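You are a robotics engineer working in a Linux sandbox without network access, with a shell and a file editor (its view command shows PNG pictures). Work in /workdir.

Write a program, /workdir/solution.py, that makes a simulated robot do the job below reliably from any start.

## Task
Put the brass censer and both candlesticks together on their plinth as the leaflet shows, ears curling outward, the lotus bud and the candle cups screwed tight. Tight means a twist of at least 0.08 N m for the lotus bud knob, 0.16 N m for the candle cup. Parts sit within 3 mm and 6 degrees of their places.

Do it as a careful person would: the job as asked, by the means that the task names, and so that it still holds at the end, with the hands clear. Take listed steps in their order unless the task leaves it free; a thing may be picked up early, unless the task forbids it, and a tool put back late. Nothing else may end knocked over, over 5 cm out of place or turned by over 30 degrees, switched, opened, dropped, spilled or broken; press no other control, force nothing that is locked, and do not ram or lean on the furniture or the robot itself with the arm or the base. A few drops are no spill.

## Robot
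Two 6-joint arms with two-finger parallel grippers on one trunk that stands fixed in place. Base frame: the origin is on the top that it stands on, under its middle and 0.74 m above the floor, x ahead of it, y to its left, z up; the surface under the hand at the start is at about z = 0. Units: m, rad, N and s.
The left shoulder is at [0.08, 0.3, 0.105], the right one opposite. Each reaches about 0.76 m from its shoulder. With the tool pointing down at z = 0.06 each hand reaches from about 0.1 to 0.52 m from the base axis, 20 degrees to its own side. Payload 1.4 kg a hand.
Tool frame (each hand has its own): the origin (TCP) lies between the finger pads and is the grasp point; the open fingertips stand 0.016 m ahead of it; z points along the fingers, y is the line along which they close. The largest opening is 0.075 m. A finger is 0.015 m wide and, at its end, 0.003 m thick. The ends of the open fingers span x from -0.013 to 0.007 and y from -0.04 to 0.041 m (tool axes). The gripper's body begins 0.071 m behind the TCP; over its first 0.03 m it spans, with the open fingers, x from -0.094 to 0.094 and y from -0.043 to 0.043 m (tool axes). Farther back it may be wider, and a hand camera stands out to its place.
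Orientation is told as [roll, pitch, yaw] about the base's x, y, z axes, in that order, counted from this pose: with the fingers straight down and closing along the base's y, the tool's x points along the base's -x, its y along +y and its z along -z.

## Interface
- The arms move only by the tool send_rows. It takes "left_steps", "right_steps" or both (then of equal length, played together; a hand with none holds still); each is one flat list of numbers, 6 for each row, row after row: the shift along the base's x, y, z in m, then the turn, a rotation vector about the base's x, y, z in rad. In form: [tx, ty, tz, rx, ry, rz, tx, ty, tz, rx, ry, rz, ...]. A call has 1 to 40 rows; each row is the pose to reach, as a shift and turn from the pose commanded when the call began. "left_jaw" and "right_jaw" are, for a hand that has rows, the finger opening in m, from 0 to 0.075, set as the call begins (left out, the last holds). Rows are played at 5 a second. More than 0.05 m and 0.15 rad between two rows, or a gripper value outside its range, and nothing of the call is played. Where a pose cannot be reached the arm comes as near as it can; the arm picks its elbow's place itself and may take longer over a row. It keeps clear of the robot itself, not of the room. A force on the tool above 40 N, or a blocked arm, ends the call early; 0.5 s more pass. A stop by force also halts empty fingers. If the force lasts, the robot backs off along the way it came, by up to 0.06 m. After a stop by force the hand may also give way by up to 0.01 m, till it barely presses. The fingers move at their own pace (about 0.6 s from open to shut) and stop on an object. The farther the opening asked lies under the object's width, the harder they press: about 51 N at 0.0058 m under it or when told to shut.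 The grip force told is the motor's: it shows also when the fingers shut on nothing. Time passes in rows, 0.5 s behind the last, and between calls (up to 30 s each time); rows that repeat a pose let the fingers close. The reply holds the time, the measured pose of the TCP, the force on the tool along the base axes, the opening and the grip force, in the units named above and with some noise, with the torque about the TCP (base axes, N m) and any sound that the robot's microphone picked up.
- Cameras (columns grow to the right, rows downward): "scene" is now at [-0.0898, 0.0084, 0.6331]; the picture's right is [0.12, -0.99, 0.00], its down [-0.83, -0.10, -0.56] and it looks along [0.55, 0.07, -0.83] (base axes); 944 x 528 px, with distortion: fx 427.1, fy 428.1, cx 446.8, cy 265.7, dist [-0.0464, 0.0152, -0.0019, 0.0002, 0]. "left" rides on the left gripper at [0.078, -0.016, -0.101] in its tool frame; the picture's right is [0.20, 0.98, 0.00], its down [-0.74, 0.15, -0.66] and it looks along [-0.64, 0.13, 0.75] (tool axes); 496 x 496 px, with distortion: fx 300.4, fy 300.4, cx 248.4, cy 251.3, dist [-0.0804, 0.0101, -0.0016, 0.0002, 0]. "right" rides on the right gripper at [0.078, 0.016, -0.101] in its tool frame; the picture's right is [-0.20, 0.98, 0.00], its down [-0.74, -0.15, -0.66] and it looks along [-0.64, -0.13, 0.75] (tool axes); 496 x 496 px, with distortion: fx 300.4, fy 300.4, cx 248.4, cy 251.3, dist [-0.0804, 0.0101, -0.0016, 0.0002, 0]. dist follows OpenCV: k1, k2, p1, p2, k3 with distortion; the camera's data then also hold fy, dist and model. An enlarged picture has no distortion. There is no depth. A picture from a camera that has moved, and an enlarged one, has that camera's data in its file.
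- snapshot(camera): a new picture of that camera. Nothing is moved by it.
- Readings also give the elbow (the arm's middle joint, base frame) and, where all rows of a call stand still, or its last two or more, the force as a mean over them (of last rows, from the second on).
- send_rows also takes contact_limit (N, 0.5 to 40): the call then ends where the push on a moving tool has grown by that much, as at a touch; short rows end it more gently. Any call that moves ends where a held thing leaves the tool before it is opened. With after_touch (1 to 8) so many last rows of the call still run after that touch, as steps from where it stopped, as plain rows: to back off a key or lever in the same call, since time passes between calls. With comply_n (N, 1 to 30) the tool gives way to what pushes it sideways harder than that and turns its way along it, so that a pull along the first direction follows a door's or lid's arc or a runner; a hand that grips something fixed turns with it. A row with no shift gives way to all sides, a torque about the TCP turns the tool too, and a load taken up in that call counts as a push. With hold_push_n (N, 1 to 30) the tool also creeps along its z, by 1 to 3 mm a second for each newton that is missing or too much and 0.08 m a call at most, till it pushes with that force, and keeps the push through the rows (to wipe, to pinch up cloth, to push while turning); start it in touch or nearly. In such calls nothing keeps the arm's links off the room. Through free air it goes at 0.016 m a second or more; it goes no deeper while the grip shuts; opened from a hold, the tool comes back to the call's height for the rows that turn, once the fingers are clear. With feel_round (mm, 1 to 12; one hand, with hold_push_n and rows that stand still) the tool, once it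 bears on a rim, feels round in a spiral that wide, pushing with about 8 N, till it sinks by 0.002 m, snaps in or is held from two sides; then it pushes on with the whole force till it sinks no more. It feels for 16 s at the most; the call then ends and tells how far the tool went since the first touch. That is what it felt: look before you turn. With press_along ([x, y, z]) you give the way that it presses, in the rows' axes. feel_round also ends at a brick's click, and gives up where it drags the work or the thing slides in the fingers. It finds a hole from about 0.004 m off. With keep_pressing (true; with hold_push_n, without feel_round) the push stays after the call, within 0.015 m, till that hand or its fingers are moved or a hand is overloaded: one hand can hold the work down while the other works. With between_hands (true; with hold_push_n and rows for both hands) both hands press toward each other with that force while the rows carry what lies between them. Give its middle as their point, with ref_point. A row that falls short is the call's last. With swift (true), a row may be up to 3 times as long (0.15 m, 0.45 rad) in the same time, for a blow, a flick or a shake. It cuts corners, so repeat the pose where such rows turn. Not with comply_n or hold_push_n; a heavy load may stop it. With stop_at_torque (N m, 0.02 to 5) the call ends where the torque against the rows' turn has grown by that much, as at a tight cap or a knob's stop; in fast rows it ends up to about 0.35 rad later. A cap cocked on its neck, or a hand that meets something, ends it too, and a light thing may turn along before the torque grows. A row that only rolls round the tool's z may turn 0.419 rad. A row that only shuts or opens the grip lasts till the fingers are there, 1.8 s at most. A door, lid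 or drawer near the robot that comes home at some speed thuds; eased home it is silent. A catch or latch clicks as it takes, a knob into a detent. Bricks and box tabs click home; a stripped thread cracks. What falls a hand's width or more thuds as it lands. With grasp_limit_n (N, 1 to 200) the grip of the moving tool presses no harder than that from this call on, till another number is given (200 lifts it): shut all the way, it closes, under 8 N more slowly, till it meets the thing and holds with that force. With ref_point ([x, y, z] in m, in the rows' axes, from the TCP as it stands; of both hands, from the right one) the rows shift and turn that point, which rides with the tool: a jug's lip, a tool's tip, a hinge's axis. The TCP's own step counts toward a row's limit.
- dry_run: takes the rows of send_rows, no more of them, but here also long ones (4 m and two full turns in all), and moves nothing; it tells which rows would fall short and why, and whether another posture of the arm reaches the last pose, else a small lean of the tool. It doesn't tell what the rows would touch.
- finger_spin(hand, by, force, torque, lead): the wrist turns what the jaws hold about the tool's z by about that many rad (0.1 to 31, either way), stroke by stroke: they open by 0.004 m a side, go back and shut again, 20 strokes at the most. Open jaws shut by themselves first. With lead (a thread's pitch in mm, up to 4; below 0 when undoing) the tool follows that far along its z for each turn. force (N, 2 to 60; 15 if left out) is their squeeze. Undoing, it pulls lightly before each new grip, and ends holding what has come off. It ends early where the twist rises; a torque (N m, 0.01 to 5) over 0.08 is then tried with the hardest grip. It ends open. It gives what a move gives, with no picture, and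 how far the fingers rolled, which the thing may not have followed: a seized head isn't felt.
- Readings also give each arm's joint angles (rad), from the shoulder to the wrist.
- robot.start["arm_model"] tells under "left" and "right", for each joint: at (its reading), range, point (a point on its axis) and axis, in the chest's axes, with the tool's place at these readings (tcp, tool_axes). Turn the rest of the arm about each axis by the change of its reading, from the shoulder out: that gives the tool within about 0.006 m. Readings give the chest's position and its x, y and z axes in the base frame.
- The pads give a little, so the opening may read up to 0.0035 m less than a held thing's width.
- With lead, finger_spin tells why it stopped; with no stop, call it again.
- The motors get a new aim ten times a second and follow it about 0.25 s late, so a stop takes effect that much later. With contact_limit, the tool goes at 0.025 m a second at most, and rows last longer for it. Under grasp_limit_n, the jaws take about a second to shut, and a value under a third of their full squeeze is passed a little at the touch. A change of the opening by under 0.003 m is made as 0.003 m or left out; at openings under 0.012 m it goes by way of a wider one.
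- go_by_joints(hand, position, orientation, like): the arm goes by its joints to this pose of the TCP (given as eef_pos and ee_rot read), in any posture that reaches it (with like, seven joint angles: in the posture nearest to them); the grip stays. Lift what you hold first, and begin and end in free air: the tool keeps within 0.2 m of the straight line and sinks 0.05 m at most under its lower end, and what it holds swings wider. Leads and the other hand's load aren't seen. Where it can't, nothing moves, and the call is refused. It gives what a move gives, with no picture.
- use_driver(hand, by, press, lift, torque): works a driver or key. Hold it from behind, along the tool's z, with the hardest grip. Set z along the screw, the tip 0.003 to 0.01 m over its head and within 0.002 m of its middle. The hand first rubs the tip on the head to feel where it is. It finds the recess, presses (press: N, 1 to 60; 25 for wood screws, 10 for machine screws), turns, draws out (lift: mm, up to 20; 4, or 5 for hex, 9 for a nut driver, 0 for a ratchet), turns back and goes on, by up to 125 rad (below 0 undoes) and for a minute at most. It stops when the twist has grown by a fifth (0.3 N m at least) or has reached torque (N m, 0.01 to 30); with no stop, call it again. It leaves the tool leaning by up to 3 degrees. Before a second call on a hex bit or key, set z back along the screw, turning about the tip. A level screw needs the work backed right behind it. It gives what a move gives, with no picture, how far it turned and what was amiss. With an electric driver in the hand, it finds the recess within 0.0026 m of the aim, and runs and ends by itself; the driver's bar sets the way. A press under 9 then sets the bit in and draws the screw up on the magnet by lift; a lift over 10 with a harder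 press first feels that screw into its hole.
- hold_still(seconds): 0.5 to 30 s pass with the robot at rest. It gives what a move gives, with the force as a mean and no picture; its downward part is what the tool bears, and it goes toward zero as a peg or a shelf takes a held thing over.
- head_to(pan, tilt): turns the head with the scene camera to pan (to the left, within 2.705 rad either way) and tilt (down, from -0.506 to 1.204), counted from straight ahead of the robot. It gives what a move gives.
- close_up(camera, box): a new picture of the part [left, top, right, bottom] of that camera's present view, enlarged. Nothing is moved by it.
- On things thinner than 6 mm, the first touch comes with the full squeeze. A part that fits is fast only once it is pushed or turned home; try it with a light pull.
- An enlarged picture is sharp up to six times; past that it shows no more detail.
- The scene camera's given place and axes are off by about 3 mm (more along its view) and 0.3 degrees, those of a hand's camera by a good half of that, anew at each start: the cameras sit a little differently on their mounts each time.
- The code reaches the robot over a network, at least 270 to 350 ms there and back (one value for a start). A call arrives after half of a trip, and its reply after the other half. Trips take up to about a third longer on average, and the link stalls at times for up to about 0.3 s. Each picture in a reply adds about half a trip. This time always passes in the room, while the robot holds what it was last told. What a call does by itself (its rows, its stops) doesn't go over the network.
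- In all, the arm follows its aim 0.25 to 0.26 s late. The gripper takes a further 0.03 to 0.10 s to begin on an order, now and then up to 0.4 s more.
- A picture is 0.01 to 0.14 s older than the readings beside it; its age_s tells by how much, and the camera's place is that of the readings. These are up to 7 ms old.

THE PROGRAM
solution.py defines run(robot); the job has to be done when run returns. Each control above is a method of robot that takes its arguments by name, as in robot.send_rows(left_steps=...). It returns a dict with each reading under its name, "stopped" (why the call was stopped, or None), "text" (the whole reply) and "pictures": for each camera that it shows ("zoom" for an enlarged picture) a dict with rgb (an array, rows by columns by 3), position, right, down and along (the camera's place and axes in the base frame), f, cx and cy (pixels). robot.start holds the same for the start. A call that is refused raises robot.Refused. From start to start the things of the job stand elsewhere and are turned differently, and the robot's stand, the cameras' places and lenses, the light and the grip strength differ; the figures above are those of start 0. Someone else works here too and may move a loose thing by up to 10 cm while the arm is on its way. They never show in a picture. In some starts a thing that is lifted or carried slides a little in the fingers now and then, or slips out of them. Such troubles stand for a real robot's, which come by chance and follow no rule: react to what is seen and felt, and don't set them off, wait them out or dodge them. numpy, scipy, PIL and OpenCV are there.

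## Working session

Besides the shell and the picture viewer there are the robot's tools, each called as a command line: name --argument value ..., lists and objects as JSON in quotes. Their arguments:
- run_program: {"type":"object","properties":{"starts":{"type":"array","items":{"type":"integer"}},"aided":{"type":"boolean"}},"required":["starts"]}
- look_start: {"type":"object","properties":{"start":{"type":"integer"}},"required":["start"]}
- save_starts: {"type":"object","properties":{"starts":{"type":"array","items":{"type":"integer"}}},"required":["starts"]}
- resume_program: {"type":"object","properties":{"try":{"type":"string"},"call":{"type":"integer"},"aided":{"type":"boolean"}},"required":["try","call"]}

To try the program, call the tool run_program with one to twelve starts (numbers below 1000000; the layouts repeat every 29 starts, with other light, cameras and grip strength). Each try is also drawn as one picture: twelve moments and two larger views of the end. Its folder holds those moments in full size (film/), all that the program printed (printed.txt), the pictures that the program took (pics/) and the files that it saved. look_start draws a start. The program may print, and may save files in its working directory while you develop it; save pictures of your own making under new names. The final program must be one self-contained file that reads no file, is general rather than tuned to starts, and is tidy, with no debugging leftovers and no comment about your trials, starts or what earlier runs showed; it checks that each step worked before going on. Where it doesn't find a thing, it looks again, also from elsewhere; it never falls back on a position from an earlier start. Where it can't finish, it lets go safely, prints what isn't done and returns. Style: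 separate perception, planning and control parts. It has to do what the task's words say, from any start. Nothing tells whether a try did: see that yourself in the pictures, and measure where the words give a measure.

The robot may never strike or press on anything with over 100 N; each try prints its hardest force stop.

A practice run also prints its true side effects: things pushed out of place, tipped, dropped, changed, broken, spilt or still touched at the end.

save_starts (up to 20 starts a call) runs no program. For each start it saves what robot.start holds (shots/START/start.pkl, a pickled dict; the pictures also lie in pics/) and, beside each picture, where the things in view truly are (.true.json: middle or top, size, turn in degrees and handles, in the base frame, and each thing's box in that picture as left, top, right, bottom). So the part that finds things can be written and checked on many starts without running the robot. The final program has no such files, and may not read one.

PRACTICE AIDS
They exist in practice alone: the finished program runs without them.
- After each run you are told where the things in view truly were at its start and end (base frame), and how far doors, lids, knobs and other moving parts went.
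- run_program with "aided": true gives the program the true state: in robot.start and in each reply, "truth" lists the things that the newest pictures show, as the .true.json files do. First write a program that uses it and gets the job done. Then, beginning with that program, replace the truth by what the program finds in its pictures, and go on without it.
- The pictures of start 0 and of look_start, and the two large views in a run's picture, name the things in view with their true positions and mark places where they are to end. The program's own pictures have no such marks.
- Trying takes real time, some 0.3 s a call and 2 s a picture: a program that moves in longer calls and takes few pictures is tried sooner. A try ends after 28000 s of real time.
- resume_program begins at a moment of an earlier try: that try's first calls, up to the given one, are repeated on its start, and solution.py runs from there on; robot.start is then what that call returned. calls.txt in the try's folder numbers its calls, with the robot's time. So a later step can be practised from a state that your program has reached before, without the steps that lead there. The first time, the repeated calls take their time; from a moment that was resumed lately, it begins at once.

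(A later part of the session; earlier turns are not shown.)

```bash
cd /workdir && cat src/00_head.py src/10_arm.py src/20_shapes.py
```

```text
"""Assembles the brass altar set (censer and two candlesticks) on its plinth.

The file has five parts: geometry, models of the arms and the parts, perception,
planning, and control with the job itself. Lengths are in m, angles in rad, and
poses are 4x4 matrices in the base frame unless a name says otherwise.
"""
import collections
import contextlib
import copy
import functools
import itertools

import cv2
import numpy as np
import scipy.sparse as sparse
from scipy.linalg import block_diag
from scipy.ndimage import distance_transform_edt, gaussian_filter1d, maximum_filter1d
from scipy.sparse.csgraph import dijkstra
from scipy.spatial import ConvexHull
from scipy.spatial.transform import Rotation

cv2.setNumThreads(1)

MM = 1e-3
DEG = np.pi / 180
SIDES = ("left", "right")
OTHER = {"left": "right", "right": "left"}
UP = np.array([0.0, 0.0, 1.0])


class Trouble(Exception):
    """A step did not work; the message says what was seen or felt."""


# =============================================================================
# Geometry
# =============================================================================

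def shift(x=0.0, y=0.0, z=0.0):
    pose = np.eye(4)
    pose[:3, 3] = x, y, z
    return pose


def turn(axis, angle):
    """Poses turned about coordinate axis 0, 1 or 2; angle may be an array."""
    angle = np.asarray(angle, float)
    pose = np.zeros(angle.shape + (4, 4))
    i, j = (axis + 1) % 3, (axis + 2) % 3
    pose[..., axis, axis] = pose[..., 3, 3] = 1
    pose[..., i, i] = pose[..., j, j] = np.cos(angle)
    pose[..., j, i] = np.sin(angle)
    pose[..., i, j] = -np.sin(angle)
    return pose


def make_pose(rotation, position):
    pose = np.eye(4)
    pose[:3, :3], pose[:3, 3] = rotation, position
    return pose


def inverse(pose):
    out = np.zeros_like(pose)
    out[..., :3, :3] = np.swapaxes(pose[..., :3, :3], -1, -2)
    out[..., :3, 3] = -np.einsum("...ij,...j->...i", out[..., :3, :3], pose[..., :3, 3])
    out[..., 3, 3] = 1
    return out


def apply(pose, points):
    """Points (n x 3) or one point, carried by one pose or by each of many."""
    points = np.asarray(points, float)
    if points.ndim == 1:
        return pose[..., :3, :3] @ points + pose[..., :3, 3]
    return points @ np.swapaxes(pose[..., :3, :3], -1, -2) + pose[..., None, :3, 3]


def rotation_of(vector):
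    return cv2.Rodrigues(np.asarray(vector, float))[0]


def nudge(pose, step):
    """The pose shifted by step[:3] and turned about its own origin by step[3:]."""
    return make_pose(rotation_of(step[3:]) @ pose[:3, :3], pose[:3, 3] + step[:3])


def difference(pose, origin):
    """The step that nudges origin onto pose."""
    spin = Rotation.from_matrix(pose[:3, :3] @ origin[:3, :3].T).as_rotvec()
    return np.r_[pose[:3, 3] - origin[:3, 3], spin]


def norm(vectors):
    return np.linalg.norm(vectors, axis=-1)


def unit(vectors):
    return vectors / np.maximum(norm(vectors), 1e-12)[..., None]


def wrap(angle):
    return (angle + np.pi) % (2 * np.pi) - np.pi


def yaw_of(pose):
    return np.arctan2(pose[1, 0], pose[0, 0])


def lean_of(pose):
    return np.arccos(np.clip(pose[2, 2], -1, 1))


def standing(x, y, z=0.0, yaw=0.0):
    return shift(x, y, z) @ turn(2, yaw)


FINGERS_DOWN = np.diag([-1.0, 1.0, -1.0, 1.0])


def tool_pose(position, heading, tilt):
    """A tool whose fingers close level and lean from straight down toward heading."""
    return shift(*position) @ turn(2, heading) @ turn(1, -tilt) @ FINGERS_DOWN


# =============================================================================
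# Models: the arms
# =============================================================================

JOINT_RANGE = np.array([[-2.583, 3.019], [-1.536, 2.059], [0.035, 3.054],
                        [-1.536, 1.536], [0.035, 3.107], [-2.059, 2.059]])
UPPER_ARM, FOREARM, FOREARM_RISE, WRIST, HAND, HAND_OFFSET = 0.264, 0.245, 0.06, 0.0739, 0.1663, 0.044
SHOULDER_HEIGHT, SHOULDER_OFFSET = 0.1051, 0.02
STRAIGHT_ELBOW = np.arctan2(FOREARM_RISE, FOREARM)
JOINT_AXES = (2, 1, 1, 1, 0, 2)
JOINT_STIFFNESS = np.array([80.0, 80.0, 80.0, 10.0, 10.0, 10.0])
GRAVITY = 9.81
LINK_MASSES = ((1, 1.47, (0, 0, 0.13)), (2, 0.98, (-0.04, 0, 0.12)), (3, 0.47, (0, 0, 0.04)),
               (4, 0.40, (0, 0, 0.02)), (5, 0.70, (0.01, 0, 0.08)))


class Arm:
    """Kinematics of one arm: as its motors tell it, and with its calibrated errors.

    The errors are a small shift and turn before each joint and at the tool,
    then each joint's give under load, then each joint's backlash.
    """

    ERROR_MEAN = np.r_[np.zeros(4), -0.9, np.zeros(37), [0, 0.04, 0.07, 0.21, 0.35, 0.3],
                       [0.14, 0.1, 0.1, 0.15, 0.12, 0.1]] * DEG

    def __init__(self, side):
        self.side = side
        self.sign = 1 if side == "left" else -1
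        self.base = np.array([0.06, 0.3 * self.sign, SHOULDER_HEIGHT])
        self.links = [shift(*self.base), shift(SHOULDER_OFFSET), shift(z=UPPER_ARM),
                      shift(-FOREARM_RISE, 0, FOREARM), shift(z=WRIST), shift(), shift(HAND_OFFSET, 0, HAND)]
        self.senses = np.array([-self.sign, 1, 1, 1, -self.sign, -self.sign])
        self.zeros = np.array([0, 0, 0, 0, np.pi / 2, 0])
        self.set_errors(self.ERROR_MEAN)

    @staticmethod
    def error_spread():
        links = np.tile(np.r_[[0.7 * MM] * 3, [0.25 * DEG] * 3], (7, 1))
        links[0] = [6 * MM] * 3 + [0.7 * DEG] * 3
        links[6] = [2 * MM] * 3 + [0.7 * DEG] * 3
        for joint, axis in enumerate(JOINT_AXES):
            links[joint, 3 + axis] = 1.5 * DEG
        return np.r_[links.ravel(), np.array([1e-3, 0.02, 0.04, 0.1, 0.15, 0.1]) * DEG, [0.04 * DEG] * 6]

    def set_errors(self, errors):
        self.errors = np.array(errors)
        self.true_links = [link @ nudge(np.eye(4), step)
                           for link, step in zip(self.links, self.errors[:42].reshape(7, 6))]

    def frames(self, q, links=None):
        """Each joint's frame after its turn, then the tool's; q may be n x 6."""
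        links = links or self.links
        angles = (np.asarray(q) - self.zeros) * self.senses
        frames, pose = [], np.eye(4)
        for joint, axis in enumerate(JOINT_AXES):
            pose = pose @ links[joint] @ turn(axis, angles[..., joint])
            frames.append(pose)
        return frames + [pose @ links[6]]

    def forward(self, q):
        return self.frames(q)[6]

    def backward(self, pose):
        """Joint angles for one pose or many; NaN where the arm is clearly too short."""
        wrist = apply(pose, [-HAND_OFFSET, 0, -HAND]) - self.base
        heading = np.arctan2(wrist[..., 1], wrist[..., 0])
        local = turn(2, -heading) @ pose
        pitch = np.arctan2(local[..., 0, 2], local[..., 2, 2]) % (2 * np.pi)
        sway = np.arcsin(np.clip(-local[..., 1, 2], -1, 1))
        rest = turn(0, -sway) @ turn(1, -pitch) @ local
        out = norm(wrist[..., :2]) - SHOULDER_OFFSET - WRIST * np.sin(pitch)
        up = wrist[..., 2] - WRIST * np.cos(pitch)
        forearm = np.hypot(FOREARM, FOREARM_RISE)
        cosine = (out ** 2 + up ** 2 - UPPER_ARM ** 2 - forearm ** 2) / (2 * UPPER_ARM * forearm)
        bend = np.where(abs(cosine) < 1.1, np.arccos(np.clip(cosine, -1, 1)), np.nan)
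        shoulder = np.arctan2(out, up) - np.arctan2(forearm * np.sin(bend), UPPER_ARM + forearm * cosine)
        elbow = bend + STRAIGHT_ELBOW
        roll = np.arctan2(rest[..., 1, 0], rest[..., 0, 0])
        return np.stack([heading, shoulder, elbow, pitch - shoulder - elbow, sway, roll], -1) * self.senses + self.zeros

    def angles_at(self, pose, rough):
        """The joint angles that give a told pose; the rough ones where it does not tell them well."""
        q = self.backward(pose)
        return q if (abs(q - rough) < 0.05).all() else rough

    @staticmethod
    def margin(q):
        """How far joint angles are from a joint's end, a straight elbow, and a wrist over the first axis."""
        leans = np.cumsum(q[..., 1:4], -1)
        outreach = SHOULDER_OFFSET + np.sin(leans) @ [UPPER_ARM, FOREARM, WRIST] - FOREARM_RISE * np.cos(leans[..., 1])
        to_ends = np.minimum(q - JOINT_RANGE[:, 0], JOINT_RANGE[:, 1] - q).min(-1)
        return np.nan_to_num(np.min([to_ends, 0.3 * (q[..., 2] - STRAIGHT_ELBOW - 0.18), 5 * (outreach - 0.03)], 0), nan=-1)

    def joint_lines(self, frames):
        axes = np.stack([f[..., :3, a] * s for f, a, s in zip(frames, JOINT_AXES, self.senses)], -2)
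        return axes, np.stack([f[..., :3, 3] for f in frames[:6]], -2)

    def jacobian(self, q, point=None):
        """Step of the tool (or of a point on it) for each joint's turn, 6 x 6."""
        frames = self.frames(q)
        axes, origins = self.joint_lines(frames)
        point = frames[6][:3, 3] if point is None else point
        return np.r_[np.cross(axes, point - origins).T, axes.T]

    def lead(self, q, point, force, moment=0.0):
        """How far each motor's aim has to lead it, to exert a force at a point in the tool's frame."""
        frames = self.frames(q)
        axes, origins = self.joint_lines(frames)
        levers = apply(frames[6], point)[..., None, :] - origins
        moments = np.cross(levers, np.asarray(force)[..., None, :]) + moment
        return (moments * axes).sum(-1) / JOINT_STIFFNESS

    def load_terms(self, q, lag, payload):
        """Gravity's torque on each joint, and the side of its backlash that it rests on."""
        frames = self.frames(q)
        axes, origins = self.joint_lines(frames)
        torque = np.zeros(np.shape(q))
        for link, mass, middle in LINK_MASSES + ((6, payload, (0, 0, 0)),):
            lever = apply(frames[link], middle)[..., None, :] - origins
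            moments = GRAVITY * np.expand_dims(mass, -1) * np.cross(lever, axes)[..., 2]
            torque[..., :link + 1] += moments[..., :link + 1]
        rest = np.tanh(torque / 0.06)
        rest[..., 0] = lag
        return torque, rest

    def true_frames(self, q, lag=0.0, payload=0.0):
        """Frames with the errors. lag (-1 to 1) is where the first joint lies in its backlash."""
        torque, rest = self.load_terms(q, lag, payload)
        return self.frames(q + self.errors[42:48] * torque + self.errors[48:] * rest, self.true_links)

    def true_pose(self, q, lag=0.0, payload=0.0):
        return self.true_frames(q, lag, payload)[6]

    def solve(self, pose, lag=0.0, payload=0.0, rounds=4):
        """Motor angles that truly bring the tool to one pose or many; NaN if none do."""
        q = self.backward(pose)
        for _ in range(rounds):
            q = self.backward(pose @ inverse(self.true_pose(q, lag, payload)) @ self.forward(q))
        return np.where(q[..., 2:3] > STRAIGHT_ELBOW + 0.06, q, np.nan)

    def eased(self, tools, pivot, most):
        """Tool poses, tipped outward about a point by most (rad) or less where the wrist would bend too far."""
        if most <= 0:
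            return tools
        q = np.nan_to_num(self.solve(tools, rounds=2))
        upright = shift(*pivot) @ turn(2, q[..., 0] * self.senses[0])
        angles = np.clip((q[..., 3] - JOINT_RANGE[3, 1] + 0.07) / 0.78, 0, most)
        return upright @ turn(1, -angles) @ inverse(upright) @ tools

    def error_jacobian(self, q, lag, point):
        """Step of a point on the tool for each of the error terms."""
        frames = self.true_frames(q, lag)
        columns = []
        for parent, link in zip([np.eye(4)] + frames[:6], self.true_links):
            frame = parent @ link
            axes = parent[:3, :3].T
            columns += [np.c_[axes, np.zeros((3, 3))], np.c_[np.cross(axes, point - frame[:3, 3]), axes]]
        by_joint = self.jacobian(q, point).T
        columns += [by_joint * term[:, None] for term in self.load_terms(q, lag, 0.0)]
        return np.vstack(columns).T


# =============================================================================
# Models: the parts and the gripper
# =============================================================================

class Piece:
    """A convex piece of a shape.

    look names its material. give tells how far (as a share of its radius) its
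    outline may lie inside the model, as on flutes; None keeps it out of fits.
    """

    def __init__(self, corners, look="brass", give=0.0, round_=False):
        self.corners, self.look, self.give, self.round = np.asarray(corners, float), look, give, round_

    def planes(self):
        return np.unique(ConvexHull(self.corners).equations.round(7), axis=0)

    def distance(self, points):
        """At least how far points are from the piece; negative inside it."""
        return (points @ self.planes[:, :3].T + self.planes[:, 3]).max(-1)

    def skin(self, gap):
        """Points about gap apart all over the surface."""
        points = [self.corners]
        for a, b, c in self.corners[ConvexHull(self.corners).simplices]:
            steps = int(2 * norm(np.array([b - a, c - b, a - c])).max() / gap) + 1
            i, j = np.tril_indices(steps + 1)
            points.append(a + np.outer(i / steps, b - a) + np.outer(j / steps, c - b))
        points = np.concatenate(points)
        kept = np.unique(np.round(points / gap).astype(int), axis=0, return_index=True)[1]
        return points[np.union1d(kept, np.arange(8 * (len(self.corners) <= 16)))]


def lathe(profile, look="brass", give=0.0, sides=40):
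    """Pieces of a body of revolution from its (radius, height) corners in mm."""
    angles = np.arange(sides) * 2 * np.pi / sides
    rings = [np.c_[r * np.cos(angles), r * np.sin(angles), np.full(sides, z)] * MM for r, z in profile]
    return [Piece(np.r_[a, b], look, give, True) for a, b in zip(rings, rings[1:]) if a[0, 2] != b[0, 2]]


def block(xs, ys, zs, look="brass", give=0.0):
    """A box from its spans in mm; a single number is a span centred on zero."""
    spans = [(-s / 2, s / 2) if np.isscalar(s) else s for s in (xs, ys, zs)]
    return [Piece(np.array(list(itertools.product(*spans))) * MM, look, give)]


def plate(outline, thickness):
    """A convex outline of (x, z) corners in mm, made thick along y."""
    return [Piece(np.array([(x, y, z) for x, z in outline for y in (-thickness / 2, thickness / 2)]) * MM)]


class Shape:
    """A rigid thing. Its origin is the middle of its underside and z is its axis.

    period is the turn about z after which it looks the same; 0 if it is round.
    """

    def __init__(self, name, pieces, period=0.0, mass=0.0, holds=(), gap=6 * MM):
        self.name, self.pieces, self.period, self.mass, self.holds, self.gap = name, pieces, period, mass, holds, gap
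        self.corners = np.concatenate([piece.corners for piece in pieces])
        self.low, self.high = self.corners.min(0), self.corners.max(0)
        self.middle = (self.low + self.high) / 2
        self.radius = norm(self.corners - self.middle).max()
        self.box = np.array(list(itertools.product(*zip(self.low, self.high))))
        self.look = pieces[0].look

    def centre(self):
        """About where its weight acts."""
        return np.average([piece.corners.mean(0) for piece in self.pieces], 0,
                          [ConvexHull(piece.corners).volume for piece in self.pieces])

    def rests(self):
        """The different poses in which it can lie on a level top, its centre over the origin."""
        arms = self.corners - self.centre
        rocking = rotation_of([0.02, 0.03, 0.01]) @ np.array(list(itertools.product((-1, 1), repeat=3))).T * 1.5 * DEG
        downs = []
        for down in sorted(ConvexHull(self.corners).equations[:, :3], key=lambda normal: normal[2]):
            twins = down * [[1, 1, 1], [-1, -1, 1] if self.period == np.pi else [1, 1, 1]]
            known = any(abs(other[2] - down[2]) < 0.1 if self.period == 0 else (twins @ other).max() > 0.95
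                        for other in downs)
            if not known and (arms @ unit(down + rocking.T).T).max(0).min() > (arms @ down).max() - 0.01 * MM:
                downs.append(down)
        return [make_pose(Rotation.align_vectors([-UP], [down])[0].as_matrix(), UP * (arms @ down).max())
                @ shift(*-self.centre) for down in downs]

    def turned(self, rest, step):
        """A rest turned about the vertical in steps, through all the ways in which it looks different."""
        span = self.period if abs(rest[2, 2]) > 0.999 else 2 * np.pi
        return turn(2, np.arange(0, max(span - 1e-6, 1e-6), step)) @ rest

    def field(self):
        """Distances to the shape on a grid around it: first corner, cell size, values."""
        cell = max(1.25 * MM, (np.prod(self.high - self.low + 0.03) / 3e5) ** (1 / 3))
        corner = self.low - 0.015
        filled = np.zeros(np.ceil((self.high + 0.015 - corner) / cell).astype(int) + 1, bool)
        for piece in self.pieces:
            spans = tuple(slice(int(a), int(b) + 2) for a, b in
                          zip((piece.corners.min(0) - corner) / cell, (piece.corners.max(0) - corner) / cell))
            points = np.moveaxis(np.mgrid[spans], 0, -1) * cell + corner
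            filled[spans] |= piece.distance(points) < 0.4 * cell
        cells = np.where(filled, 1 - distance_transform_edt(filled), distance_transform_edt(~filled))
        return corner, cell, (cells * cell).astype(np.float32)

    def distance(self, points):
        """How far points in the shape's frame are from it; negative inside it."""
        if len(self.pieces) <= 2 and not self.pieces[0].round:
            return np.min([piece.distance(points) for piece in self.pieces], 0)
        corner, cell, values = self.field
        place = (points - corner) / cell
        within = np.clip(place, 0, np.array(values.shape) - 1)
        index = (within + 0.5).astype(int)
        near = values[index[..., 0], index[..., 1], index[..., 2]]
        return np.copysign(np.hypot(near, norm(place - within) * cell), near)

    def clusters(self):
        """The surface as groups of points: (middle, radius, points) for each."""
        groups = [piece.skin(self.gap) for piece in self.pieces]
        if self.holds:
            groups = [np.concatenate(groups)]
        return [(g.mean(0), norm(g - g.mean(0)).max(), g) for g in groups]

    def filling(self):
        """Some points spread evenly through its brass."""
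        points = np.random.default_rng(0).uniform(self.low, self.high, (6000, 3))
        inside = np.min([piece.distance(points) for piece in self.pieces if piece.look == "brass"], 0) < -0.5 * MM
        return points[inside][:100]

    def grasps(self):
        """Tool poses in the shape's frame, by hold, lean and azimuth; NaN where a hold has none."""
        return np.array([hold.tool_poses() for hold in self.holds])


LEANS = np.arange(-127.5, 136, 7.5) * DEG
AZIMUTHS = np.arange(24) * 15 * DEG
FINGER_END = 15.5 * MM
WIDE_OPEN = 75 * MM


class Hold:
    """A place to grip a shape, in mm.

    point lies midway between the two pads, which are width apart. The fingers' ends
    reach depth below it. every is the turn (degrees) between the azimuths that fit.
    give is by how many degrees the pads turn the part as they shut; at a slanted hold that is more.
    The fingers come in at opening, and leave at parting.
    """

    def __init__(self, point, width, depth, every=15, cost=0.0, slanted=False):
        self.point, self.width, self.depth = np.array(point) * MM, width * MM, depth * MM
        self.fits = (np.round(AZIMUTHS / DEG) - 90 * slanted) % every == 0
        self.opening = min(WIDE_OPEN, self.width + 18 * MM)
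        self.parting = self.width + 11 * MM if slanted else self.opening
        self.cost, self.slanted, self.give = cost, slanted, 4.0 if slanted else 1.2

    def tool_pose(self, lean, azimuth):
        """The tool in the shape's frame, leaning from the shape's axis toward azimuth."""
        pad = shift((self.depth - 6 * MM) * np.sin(lean), 0,
                    max(self.depth * np.cos(lean), min(self.depth, 7 * MM)) - FINGER_END)
        return shift(*self.point) @ turn(2, azimuth) @ turn(1, -lean) @ FINGERS_DOWN @ pad

    def tool_poses(self):
        poses = np.array([self.tool_pose(lean, AZIMUTHS) for lean in LEANS])
        poses[:, ~self.fits] = np.nan
        return poses


def bar(rungs, thickness):
    """A flat curved bar from rungs across it, each (x, z, x, z) in mm."""
    return sum((plate(np.reshape([a, b], (4, 2)), thickness) for a, b in zip(rungs, rungs[1:])), [])


def disc(x, z, radius, thickness):
    angles = np.arange(24) * np.pi / 12
    return plate(np.c_[x + radius * np.cos(angles), z + radius * np.sin(angles)], thickness)
```

```bash
cd /workdir && cat src/21_parts.py src/22_hand.py src/23_scene.py
```

```text
def rounded_board(length, width, bottom, top, radius, count):
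    """A board with rounded edges, in count pieces along x."""
    layers = ((0, 2, 1), (2, 0, 1), (2, 2, 0), (0.85, 0.85, 0.42))
    corners = np.concatenate([block(length - a * radius, width - b * radius, (bottom + c * radius, top - c * radius))[0].corners
                              for a, b, c in layers])
    cuts = np.linspace(-length / 2, length / 2, count + 1) * MM
    return [Piece(np.c_[np.clip(corners[:, 0], *span), corners[:, 1:]], "wood") for span in zip(cuts, cuts[1:])]


PLINTH_TOP = 20.5 * MM
RING_OFFSET = 131.7 * MM
SOCKET_OFFSET = 52.5 * MM
PITCH = 1 * MM
SWAY = 5.0

PLINTH = Shape("plinth", rounded_board(360, 110, 8, 20.5, 2.3, 7) + block(334, 70, (20.5, 25), "wood", None), np.pi)
STAND = Shape("censer stand",
              block(80, 56, (0, 7.5)) + block(66.8, 44.6, (7.5, 12.5))
              + lathe([(20.4, 12.5), (13.3, 22), (12, 28), (13.9, 36), (22, 43), (22, 45)]) + block(23.8, 13.4, (45, 55)),
              np.pi, 0.37, [Hold((0, 0, 44), 44, 13)])
BOWL = Shape("censer bowl",
             block(37, 31, (0, 10))
             + lathe([(21, 10), (27.1, 15), (35.8, 20), (42.4, 31), (43.5, 38), (42.6, 47), (35.4, 58), (25, 65)], give=0.02)
             + lathe([(27.9, 65), (27.9, 75)]) + block((43, 61.4), 15.7, (28, 51.5)) + block((-61.4, -43), 15.7, (28, 51.5)),
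             np.pi, 0.55, [Hold((0, 0, 70), 55.8, 3.5)])
LID = Shape("censer lid",
            lathe([(23, 0), (23, 7), (28.5, 7), (28.5, 15)])
            + lathe([(28.5, 15), (24.6, 20.4), (19.3, 26.4), (14.9, 30.3), (10, 32)], give=0.02)
            + lathe([(10, 32), (10, 35), (3, 35), (3, 42), (2, 43)]),
            0, 0.15, [Hold((0, 0, 13), 57, 4)])
KNOB = Shape("lotus bud",
             lathe([(10.5, 0), (10.5, 3), (7, 6), (7, 9)])
             + lathe([(7, 9), (11.4, 14), (12, 19), (10.2, 27), (5, 35), (0.9, 40)], give=0.04),
             0, 0.05, [Hold((0, 0, 18), 24, 8)])
EAR = Shape("censer ear",
            block(9.5, 8, (0, 23.5)) + disc(20.2, 75.8, 9.5, 8)
            + bar([(-4.8, 23.5, 4.8, 23.5), (-3, 36, 8.2, 37), (-5, 52, 7.6, 51), (-3.6, 63, 9.7, 59),
                   (0.3, 72.5, 12.4, 64), (7, 79.2, 15, 65.9), (14.5, 84, 18, 67.5)], 7.6),
            2 * np.pi, 0.06,
            [Hold((2.4, 0, 36), 8, 7, 180), Hold((2, 0, 55), 8, 9, 180, 0.2), Hold((20, 0, 75.5), 10, 8, 180, 1.0),
             Hold((2, 0, 38), 12.5, 5, 180, 1.5, True), Hold((1.5, 0, 49), 13, 6, 180, 1.7, True),
             Hold((1.5, 0, 49), 13, 2.5, 180, 4.0, True), Hold((0, 0, 12), 8, 6, 180, 1.0),
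             Hold((0, 0, 15), 9.5, 2.5, 180, 2.4, True)])
FOOT = Shape("candlestick foot",
             lathe([(29.2, 0), (29.2, 6.2), (11.4, 24.5), (11.4, 35.7)])
             + lathe([(3, 35.7), (3, 147), (2, 148)], "steel"),
             0, 0.27, [Hold((0, 0, z), 6, 12) for z in (70, 100, 125)] + [Hold((0, 0, 30), 23, 4, cost=0.5)])
STEM = Shape("fluted stem",
             lathe([(13.5, 0), (13.5, 3), (10.2, 5.8)])
             + lathe([(10.2, 5.8), (16.5, 12), (17.8, 18), (17.4, 24), (14.6, 31), (9.4, 40.8)], give=0.03)
             + lathe([(9.4, 40.8), (9.4, 44.4), (12, 47), (12, 50)]),
             0, 0.16, [Hold((0, 0, 48.5), 24, 9), Hold((0, 0, 20), 35.6, 7, cost=0.6)])
PAN = Shape("drip pan", lathe([(28, 0), (40, 4.2), (40, 6.2), (11.5, 6.2), (11.5, 16)]),
            0, 0.15, [Hold((0, 0, 11), 23, 4)])
NECK = Shape("plain neck",
             lathe([(12.5, 0), (12.5, 3), (8.5, 6), (8.5, 16), (11.5, 19), (8.5, 22), (8.5, 32), (12.5, 35), (12.5, 38)]),
             0, 0.08, [Hold((0, 0, 36.5), 25, 13), Hold((0, 0, 21), 24, 7, cost=0.6)])
CUP = Shape("candle cup", lathe([(11.5, 0), (11.5, 3), (9, 5), (9, 8.5), (13.5, 13.5), (13.7, 28), (17, 32), (17, 34)]),
            0, 0.08, [Hold((0, 0, 33), 34, 12), Hold((0, 0, 26), 33, 7, cost=0.6)])
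TENON = Shape("tenon", block(8, 6.5, (3, 18)))
EAR_POST = Shape("ear block", block(56, 32, (0, 5), "wood") + block(25, 24, (5, 26), "wood"), np.pi)
POST = Shape("camera post", lathe([(66, 0), (66, 34)], "robot", None, 12)
             + block((-76, 41), 82, (30, 700), "robot", None))
PARTS = (STAND, BOWL, LID, KNOB, EAR, FOOT, STEM, PAN, NECK, CUP)


def solid(*layers):
    """A convex grey piece from layers of (z, x span, y span) in mm."""
    return [Piece(np.array([(x, y, z) for z, xs, ys in layers for x in xs for y in ys]) * MM, "robot", None)]


def strut(start, end, width):
    """A square bar between two points in mm."""
    along = unit(np.subtract(end, start))
    across = unit(np.cross(along, [0.1, 1, 0.1]))
    spokes = np.array([across, np.cross(along, across)]) * width / 2
    corners = [tip + a * spokes[0] + b * spokes[1] for tip in (start, end) for a in (-1, 1) for b in (-1, 1)]
    return [Piece(np.array(corners) * MM, "robot", None)]


def finger(sign):
    """One finger in the tool's frame with the jaws shut."""
    def out(thickness):
        return 0, sign * thickness
    pieces = (solid((15, (-6, 6.5), out(3)), (-20, (-35, 6.5), out(14)))
              + solid((-20, (-35, 6.5), out(14)), (-41, (-65, 6.5), out(21)))
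              + solid((-41, (-65, 6.5), out(21)), (-55, (-98, 6.5), out(27)), (-66, (-98, 6.5), out(27))))
    return Shape("finger", pieces, gap=5 * MM)


LENS, LENS_AXIS = np.array([78, -16, -101]) * MM, np.array([-0.64, 0.13, 0.75])


def palm(sign):
    """The gripper's body, with the camera on its bracket, in the tool's frame."""
    lens = LENS * [1, sign, 1] / MM
    back = lens - 12 * LENS_AXIS * [1, sign, 1]
    motor = lathe([(30, -200), (30, -95)], "robot", None, 12)[0]
    motor.corners[:, 0] -= HAND_OFFSET
    return Shape("palm", solid((-60, (-100, 7), (-43, 43)), (-95, (-95, 3), (-43, 43))) + [motor]
                 + strut(lens, 2 * back - lens, 24) + strut(back, np.array([-20, 0, -125]), 10), gap=9 * MM)


FINGERS = {sign: finger(sign) for sign in (-1, 1)}
PALMS = {"left": palm(1), "right": palm(-1)}
LIMBS = [Shape(name, sum((block(*spans, "robot", None) for spans in boxes), []), gap=20 * MM) for name, boxes in (
    ("shoulder", [((-35, 52), 80, (-105, 35))]),
    ("upper arm", [(66, 80, (-33, 60)), (60, 54, (60, 215)), (68, 84, (215, 298))]),
    ("forearm", [((-75, 35), 84, (-33, 35)), ((-96, -10), 84, (20, 90)), ((-98, -24), 64, (90, 180)),
                 ((-96, -24), 74, (180, 278))]),
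    ("wrist", [((-33, 32), 74, (-32, 108)), ((-97, -33), 66, (38, 106))]))]
MOUNTS = Shape("arm mounts", sum((block((24, 96), (y - 100, y + 100), (0, 60), "robot", None) for y in (-300, 300)), []))


def hand_bodies(side, tool, width):
    return [Body(FINGERS[sign], tool @ shift(y=sign * width / 2)) for sign in (-1, 1)] + [Body(PALMS[side], tool)]


def robot_bodies(side, frames, width):
    """The bodies of one arm at these joint frames and jaw opening."""
    return hand_bodies(side, frames[6], width) + [Body(shape, frame) for shape, frame in zip(LIMBS, frames)]


# =============================================================================
# Models: the state of the work
# =============================================================================

class Body:
    """A shape at a pose, with the covariance of that pose; for a body in a hand, of its pose in that hand."""

    hand, times_taken = None, 0

    def __init__(self, shape, pose, doubt=None):
        self.shape, self.pose, self.doubt = shape, pose, doubt
        self.shown = self.support = self.evidence = 0.0
        self.borne_out = np.zeros(0)

    @property
    def middle(self):
        return apply(self.pose, self.shape.middle)

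    @property
    def box(self):
        return apply(self.pose, self.shape.box)


def post_under(part):
    """The piece of the ear block that a part stands in, as a list of one or none."""
    if part.shape is not EAR or lean_of(part.pose) > 15 * DEG or part.pose[2, 3] > 15 * MM:
        return []
    return [Body(EAR_POST, standing(*part.pose[:2, 3], 0, yaw_of(part.pose)))]


class Seat:
    """A place for a part: on the part in a base seat, or with no base on the table.

    entry is how far the part goes into or onto its base, the last of it by a thread, if any.
    twist (N m) is how tight it is screwed.
    """

    def __init__(self, shape, base=None, offset=np.eye(4), entry=0.0, thread=0.0, twist=0.0):
        self.shape, self.base, self.offset, self.entry = shape, base, offset, entry
        self.thread, self.twist = thread, twist
        self.part, self.tight = None, False
        self.refusals = self.tightenings = 0

    @property
    def pose(self):
        return self.raised(0.0)

    def raised(self, height):
        return (self.base.part.pose if self.base else np.eye(4)) @ shift(z=height) @ self.offset

    @property
    def play(self):
        """How far off a part may be and still go in."""
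        return 1.4 * MM if self.base and self.base.shape is PLINTH else 0.8 * MM

    def taps(self):
        """Where to try a part in turn: at the middle, then around it; farther out after the seat has refused it."""
        count, radius = ((4, 1.4), (6, 2.4), (8, 3.3))[self.refusals % 3]
        ring = turn(2, 2 * np.pi * np.arange(count) / count)[:, :2, 0] * radius * self.play
        return [(0, 0), (0, 0), *ring[::2], *ring[1::2]]

    @property
    def is_socket(self):
        return self.base is not None and self.shape is EAR

    @property
    def sway(self):
        """How far the part may lean (rad) for each m that it is still to go down."""
        return SWAY * self.is_socket

    @property
    def done(self):
        return self.part is not None and (self.tight or not self.twist)

    def rests_on(self, other):
        return self is other or (self.base is not None and self.base.rests_on(other))

    def error(self, part):
        """How far a part is from this seat: sideways, in height, and in angle."""
        local = inverse(self.pose) @ part.pose
        period = self.shape.period
        yaw = abs((yaw_of(local) + period / 2) % period - period / 2) if period else 0.0
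        return norm(local[:2, 3]), local[2, 3], max(lean_of(local), yaw)

    def takes(self, part):
        """Whether a part sits here; a screwed one may still be at the start of its thread."""
        aside, height, angle = self.error(part)
        upright = lean_of(part.pose) < (2.2 if self.base.shape is PLINTH else 5) * DEG
        highest = 2.2 * MM + max(self.thread, 1.8 * MM * (self.base.shape is FOOT))
        return aside < 5 * MM and -3 * MM < height < highest and angle < 6 * DEG and upright


def leaflet_steps(plinth):
    """The seats of the finished set, in the steps that the leaflet shows."""
    feet = [Seat(FOOT, plinth, shift(sign * RING_OFFSET, 0, PLINTH_TOP), 5 * MM) for sign in (-1, 1)]
    stand = Seat(STAND, plinth, shift(z=PLINTH_TOP), 5 * MM)
    bowl = Seat(BOWL, stand, shift(z=45 * MM), 10 * MM)
    lid = Seat(LID, bowl, shift(z=68 * MM), 7 * MM)
    knob = Seat(KNOB, lid, shift(z=35 * MM), 8 * MM, 6.2 * MM, 0.08)
    ears = [Seat(EAR, bowl, turn(2, side) @ shift(SOCKET_OFFSET, 0, 29.5 * MM), 22 * MM) for side in (0, np.pi)]
    on_rods = [[Seat(shape, foot, shift(z=height * MM), FOOT.high[2] - height * MM, *screw) for foot in feet]
               for shape, height, *screw in ((STEM, 35.7), (PAN, 85.7), (NECK, 101.7), (CUP, 139.7, 4.2 * MM, 0.16))]
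    return [[stand], feet, [bowl], [lid], [knob], ears] + on_rods


class Grip:
    """A part in one hand: the hold that it is gripped by, and its pose in the tool's frame.

    anchor is that pose as it was best measured since the part last slid, and anchored_by how well.
    """

    anchor, anchored_by = None, 0

    def __init__(self, side, part, hold, pose):
        self.side, self.part, self.hold, self.pose = side, part, hold, pose

    @property
    def bite(self):
        """How far the part reaches in between the pads."""
        x, y, z = apply(self.pose, self.part.shape.clusters[0][2]).T
        inward = np.min([FINGER_END - z, 7 * MM - x, x + 7 * MM + 0.8 * (FINGER_END - z)], 0)
        return inward[abs(y) > self.hold.width / 2 - 2.5 * MM].max(initial=0.0)


class Scene:
    """What is known of the things on the table."""

    def __init__(self):
        self.plinth = Seat(PLINTH)
        self.steps = leaflet_steps(self.plinth)
        self.seats = sum(self.steps, [])
        self.loose, self.fixtures, self.grip = [], [], None
        self.table = None

    def note_table(self):
        """Takes the area between the things found and the robot's stand as sure to be table."""
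        points = [body.middle[:2] for body in self.things()] + [(0, 0.3), (0, -0.3)]
        self.table = ConvexHull(points).equations

    def parts(self):
        """All parts that are known, wherever they are."""
        return self.loose + [seat.part for seat in self.seats if seat.part] + ([self.grip.part] if self.grip else [])

    def things(self, without=()):
        """Everything known that stands on the table."""
        bodies = self.loose + self.fixtures + [seat.part for seat in [self.plinth] + self.seats if seat.part]
        return [body for body in sum(map(post_under, self.loose), bodies) if body not in without]

    def shortage(self, shape):
        return sum(seat.shape is shape for seat in self.seats) - sum(part.shape is shape for part in self.parts())

    def missing(self):
        return [shape for shape in PARTS if self.shortage(shape) > 0]

    def floor(self):
        """How high a hand has to stay for parts whose places are not known."""
        return max((shape.high[2] for shape in self.missing()), default=0.0)

    def pending(self):
        """The unfinished seats of the first unfinished step."""
        steps = ([seat for seat in step if not seat.done] for step in self.steps)
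        return next((step for step in steps if step), [])

    def stack(self, base):
        """The parts in a seat and on top of it."""
        return [seat.part for seat in [self.plinth] + self.seats if seat.part and seat.rests_on(base)]

    def carry(self, seat, change):
        """Moves a seat's part by a change in the base frame, with the censer or candlestick that it belongs to."""
        root = seat
        while root.base not in (None, self.plinth):
            root = root.base
        for part in self.stack(root):
            part.pose = nudge(part.pose, difference(change @ part.pose, part.pose))

    def spin(self, seat, angle):
        """Turns a seat's part about its axis, with all that belongs to it."""
        self.carry(seat, seat.part.pose @ turn(2, angle) @ inverse(seat.part.pose))

    def askew(self, part):
        """How far a part is turned out of line with the plinth."""
        return wrap(2 * yaw_of(inverse(self.plinth.part.pose) @ part.pose)) / 2

    def fill(self, seat, part):
        """Notes that a part sits in a seat."""
        self.forget(part)
        if seat.base is None:
            self.loose.append(part)
            return
        local = inverse(seat.pose) @ part.pose
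        play = local[:2, 3] * (seat.base is self.plinth)
        seat.part, part.pose = part, seat.pose @ standing(*play, max(local[2, 3], 0) * (seat.twist > 0), yaw_of(local))

    def forget(self, part):
        """Notes that a part, and all that sat on it, is no longer where it was."""
        self.loose = [body for body in self.loose if body is not part]
        if self.grip and self.grip.part is part:
            self.grip = None
        for base in [seat for seat in self.seats if seat.part is part]:
            for seat in self.seats:
                if seat.rests_on(base):
                    seat.part = None
```

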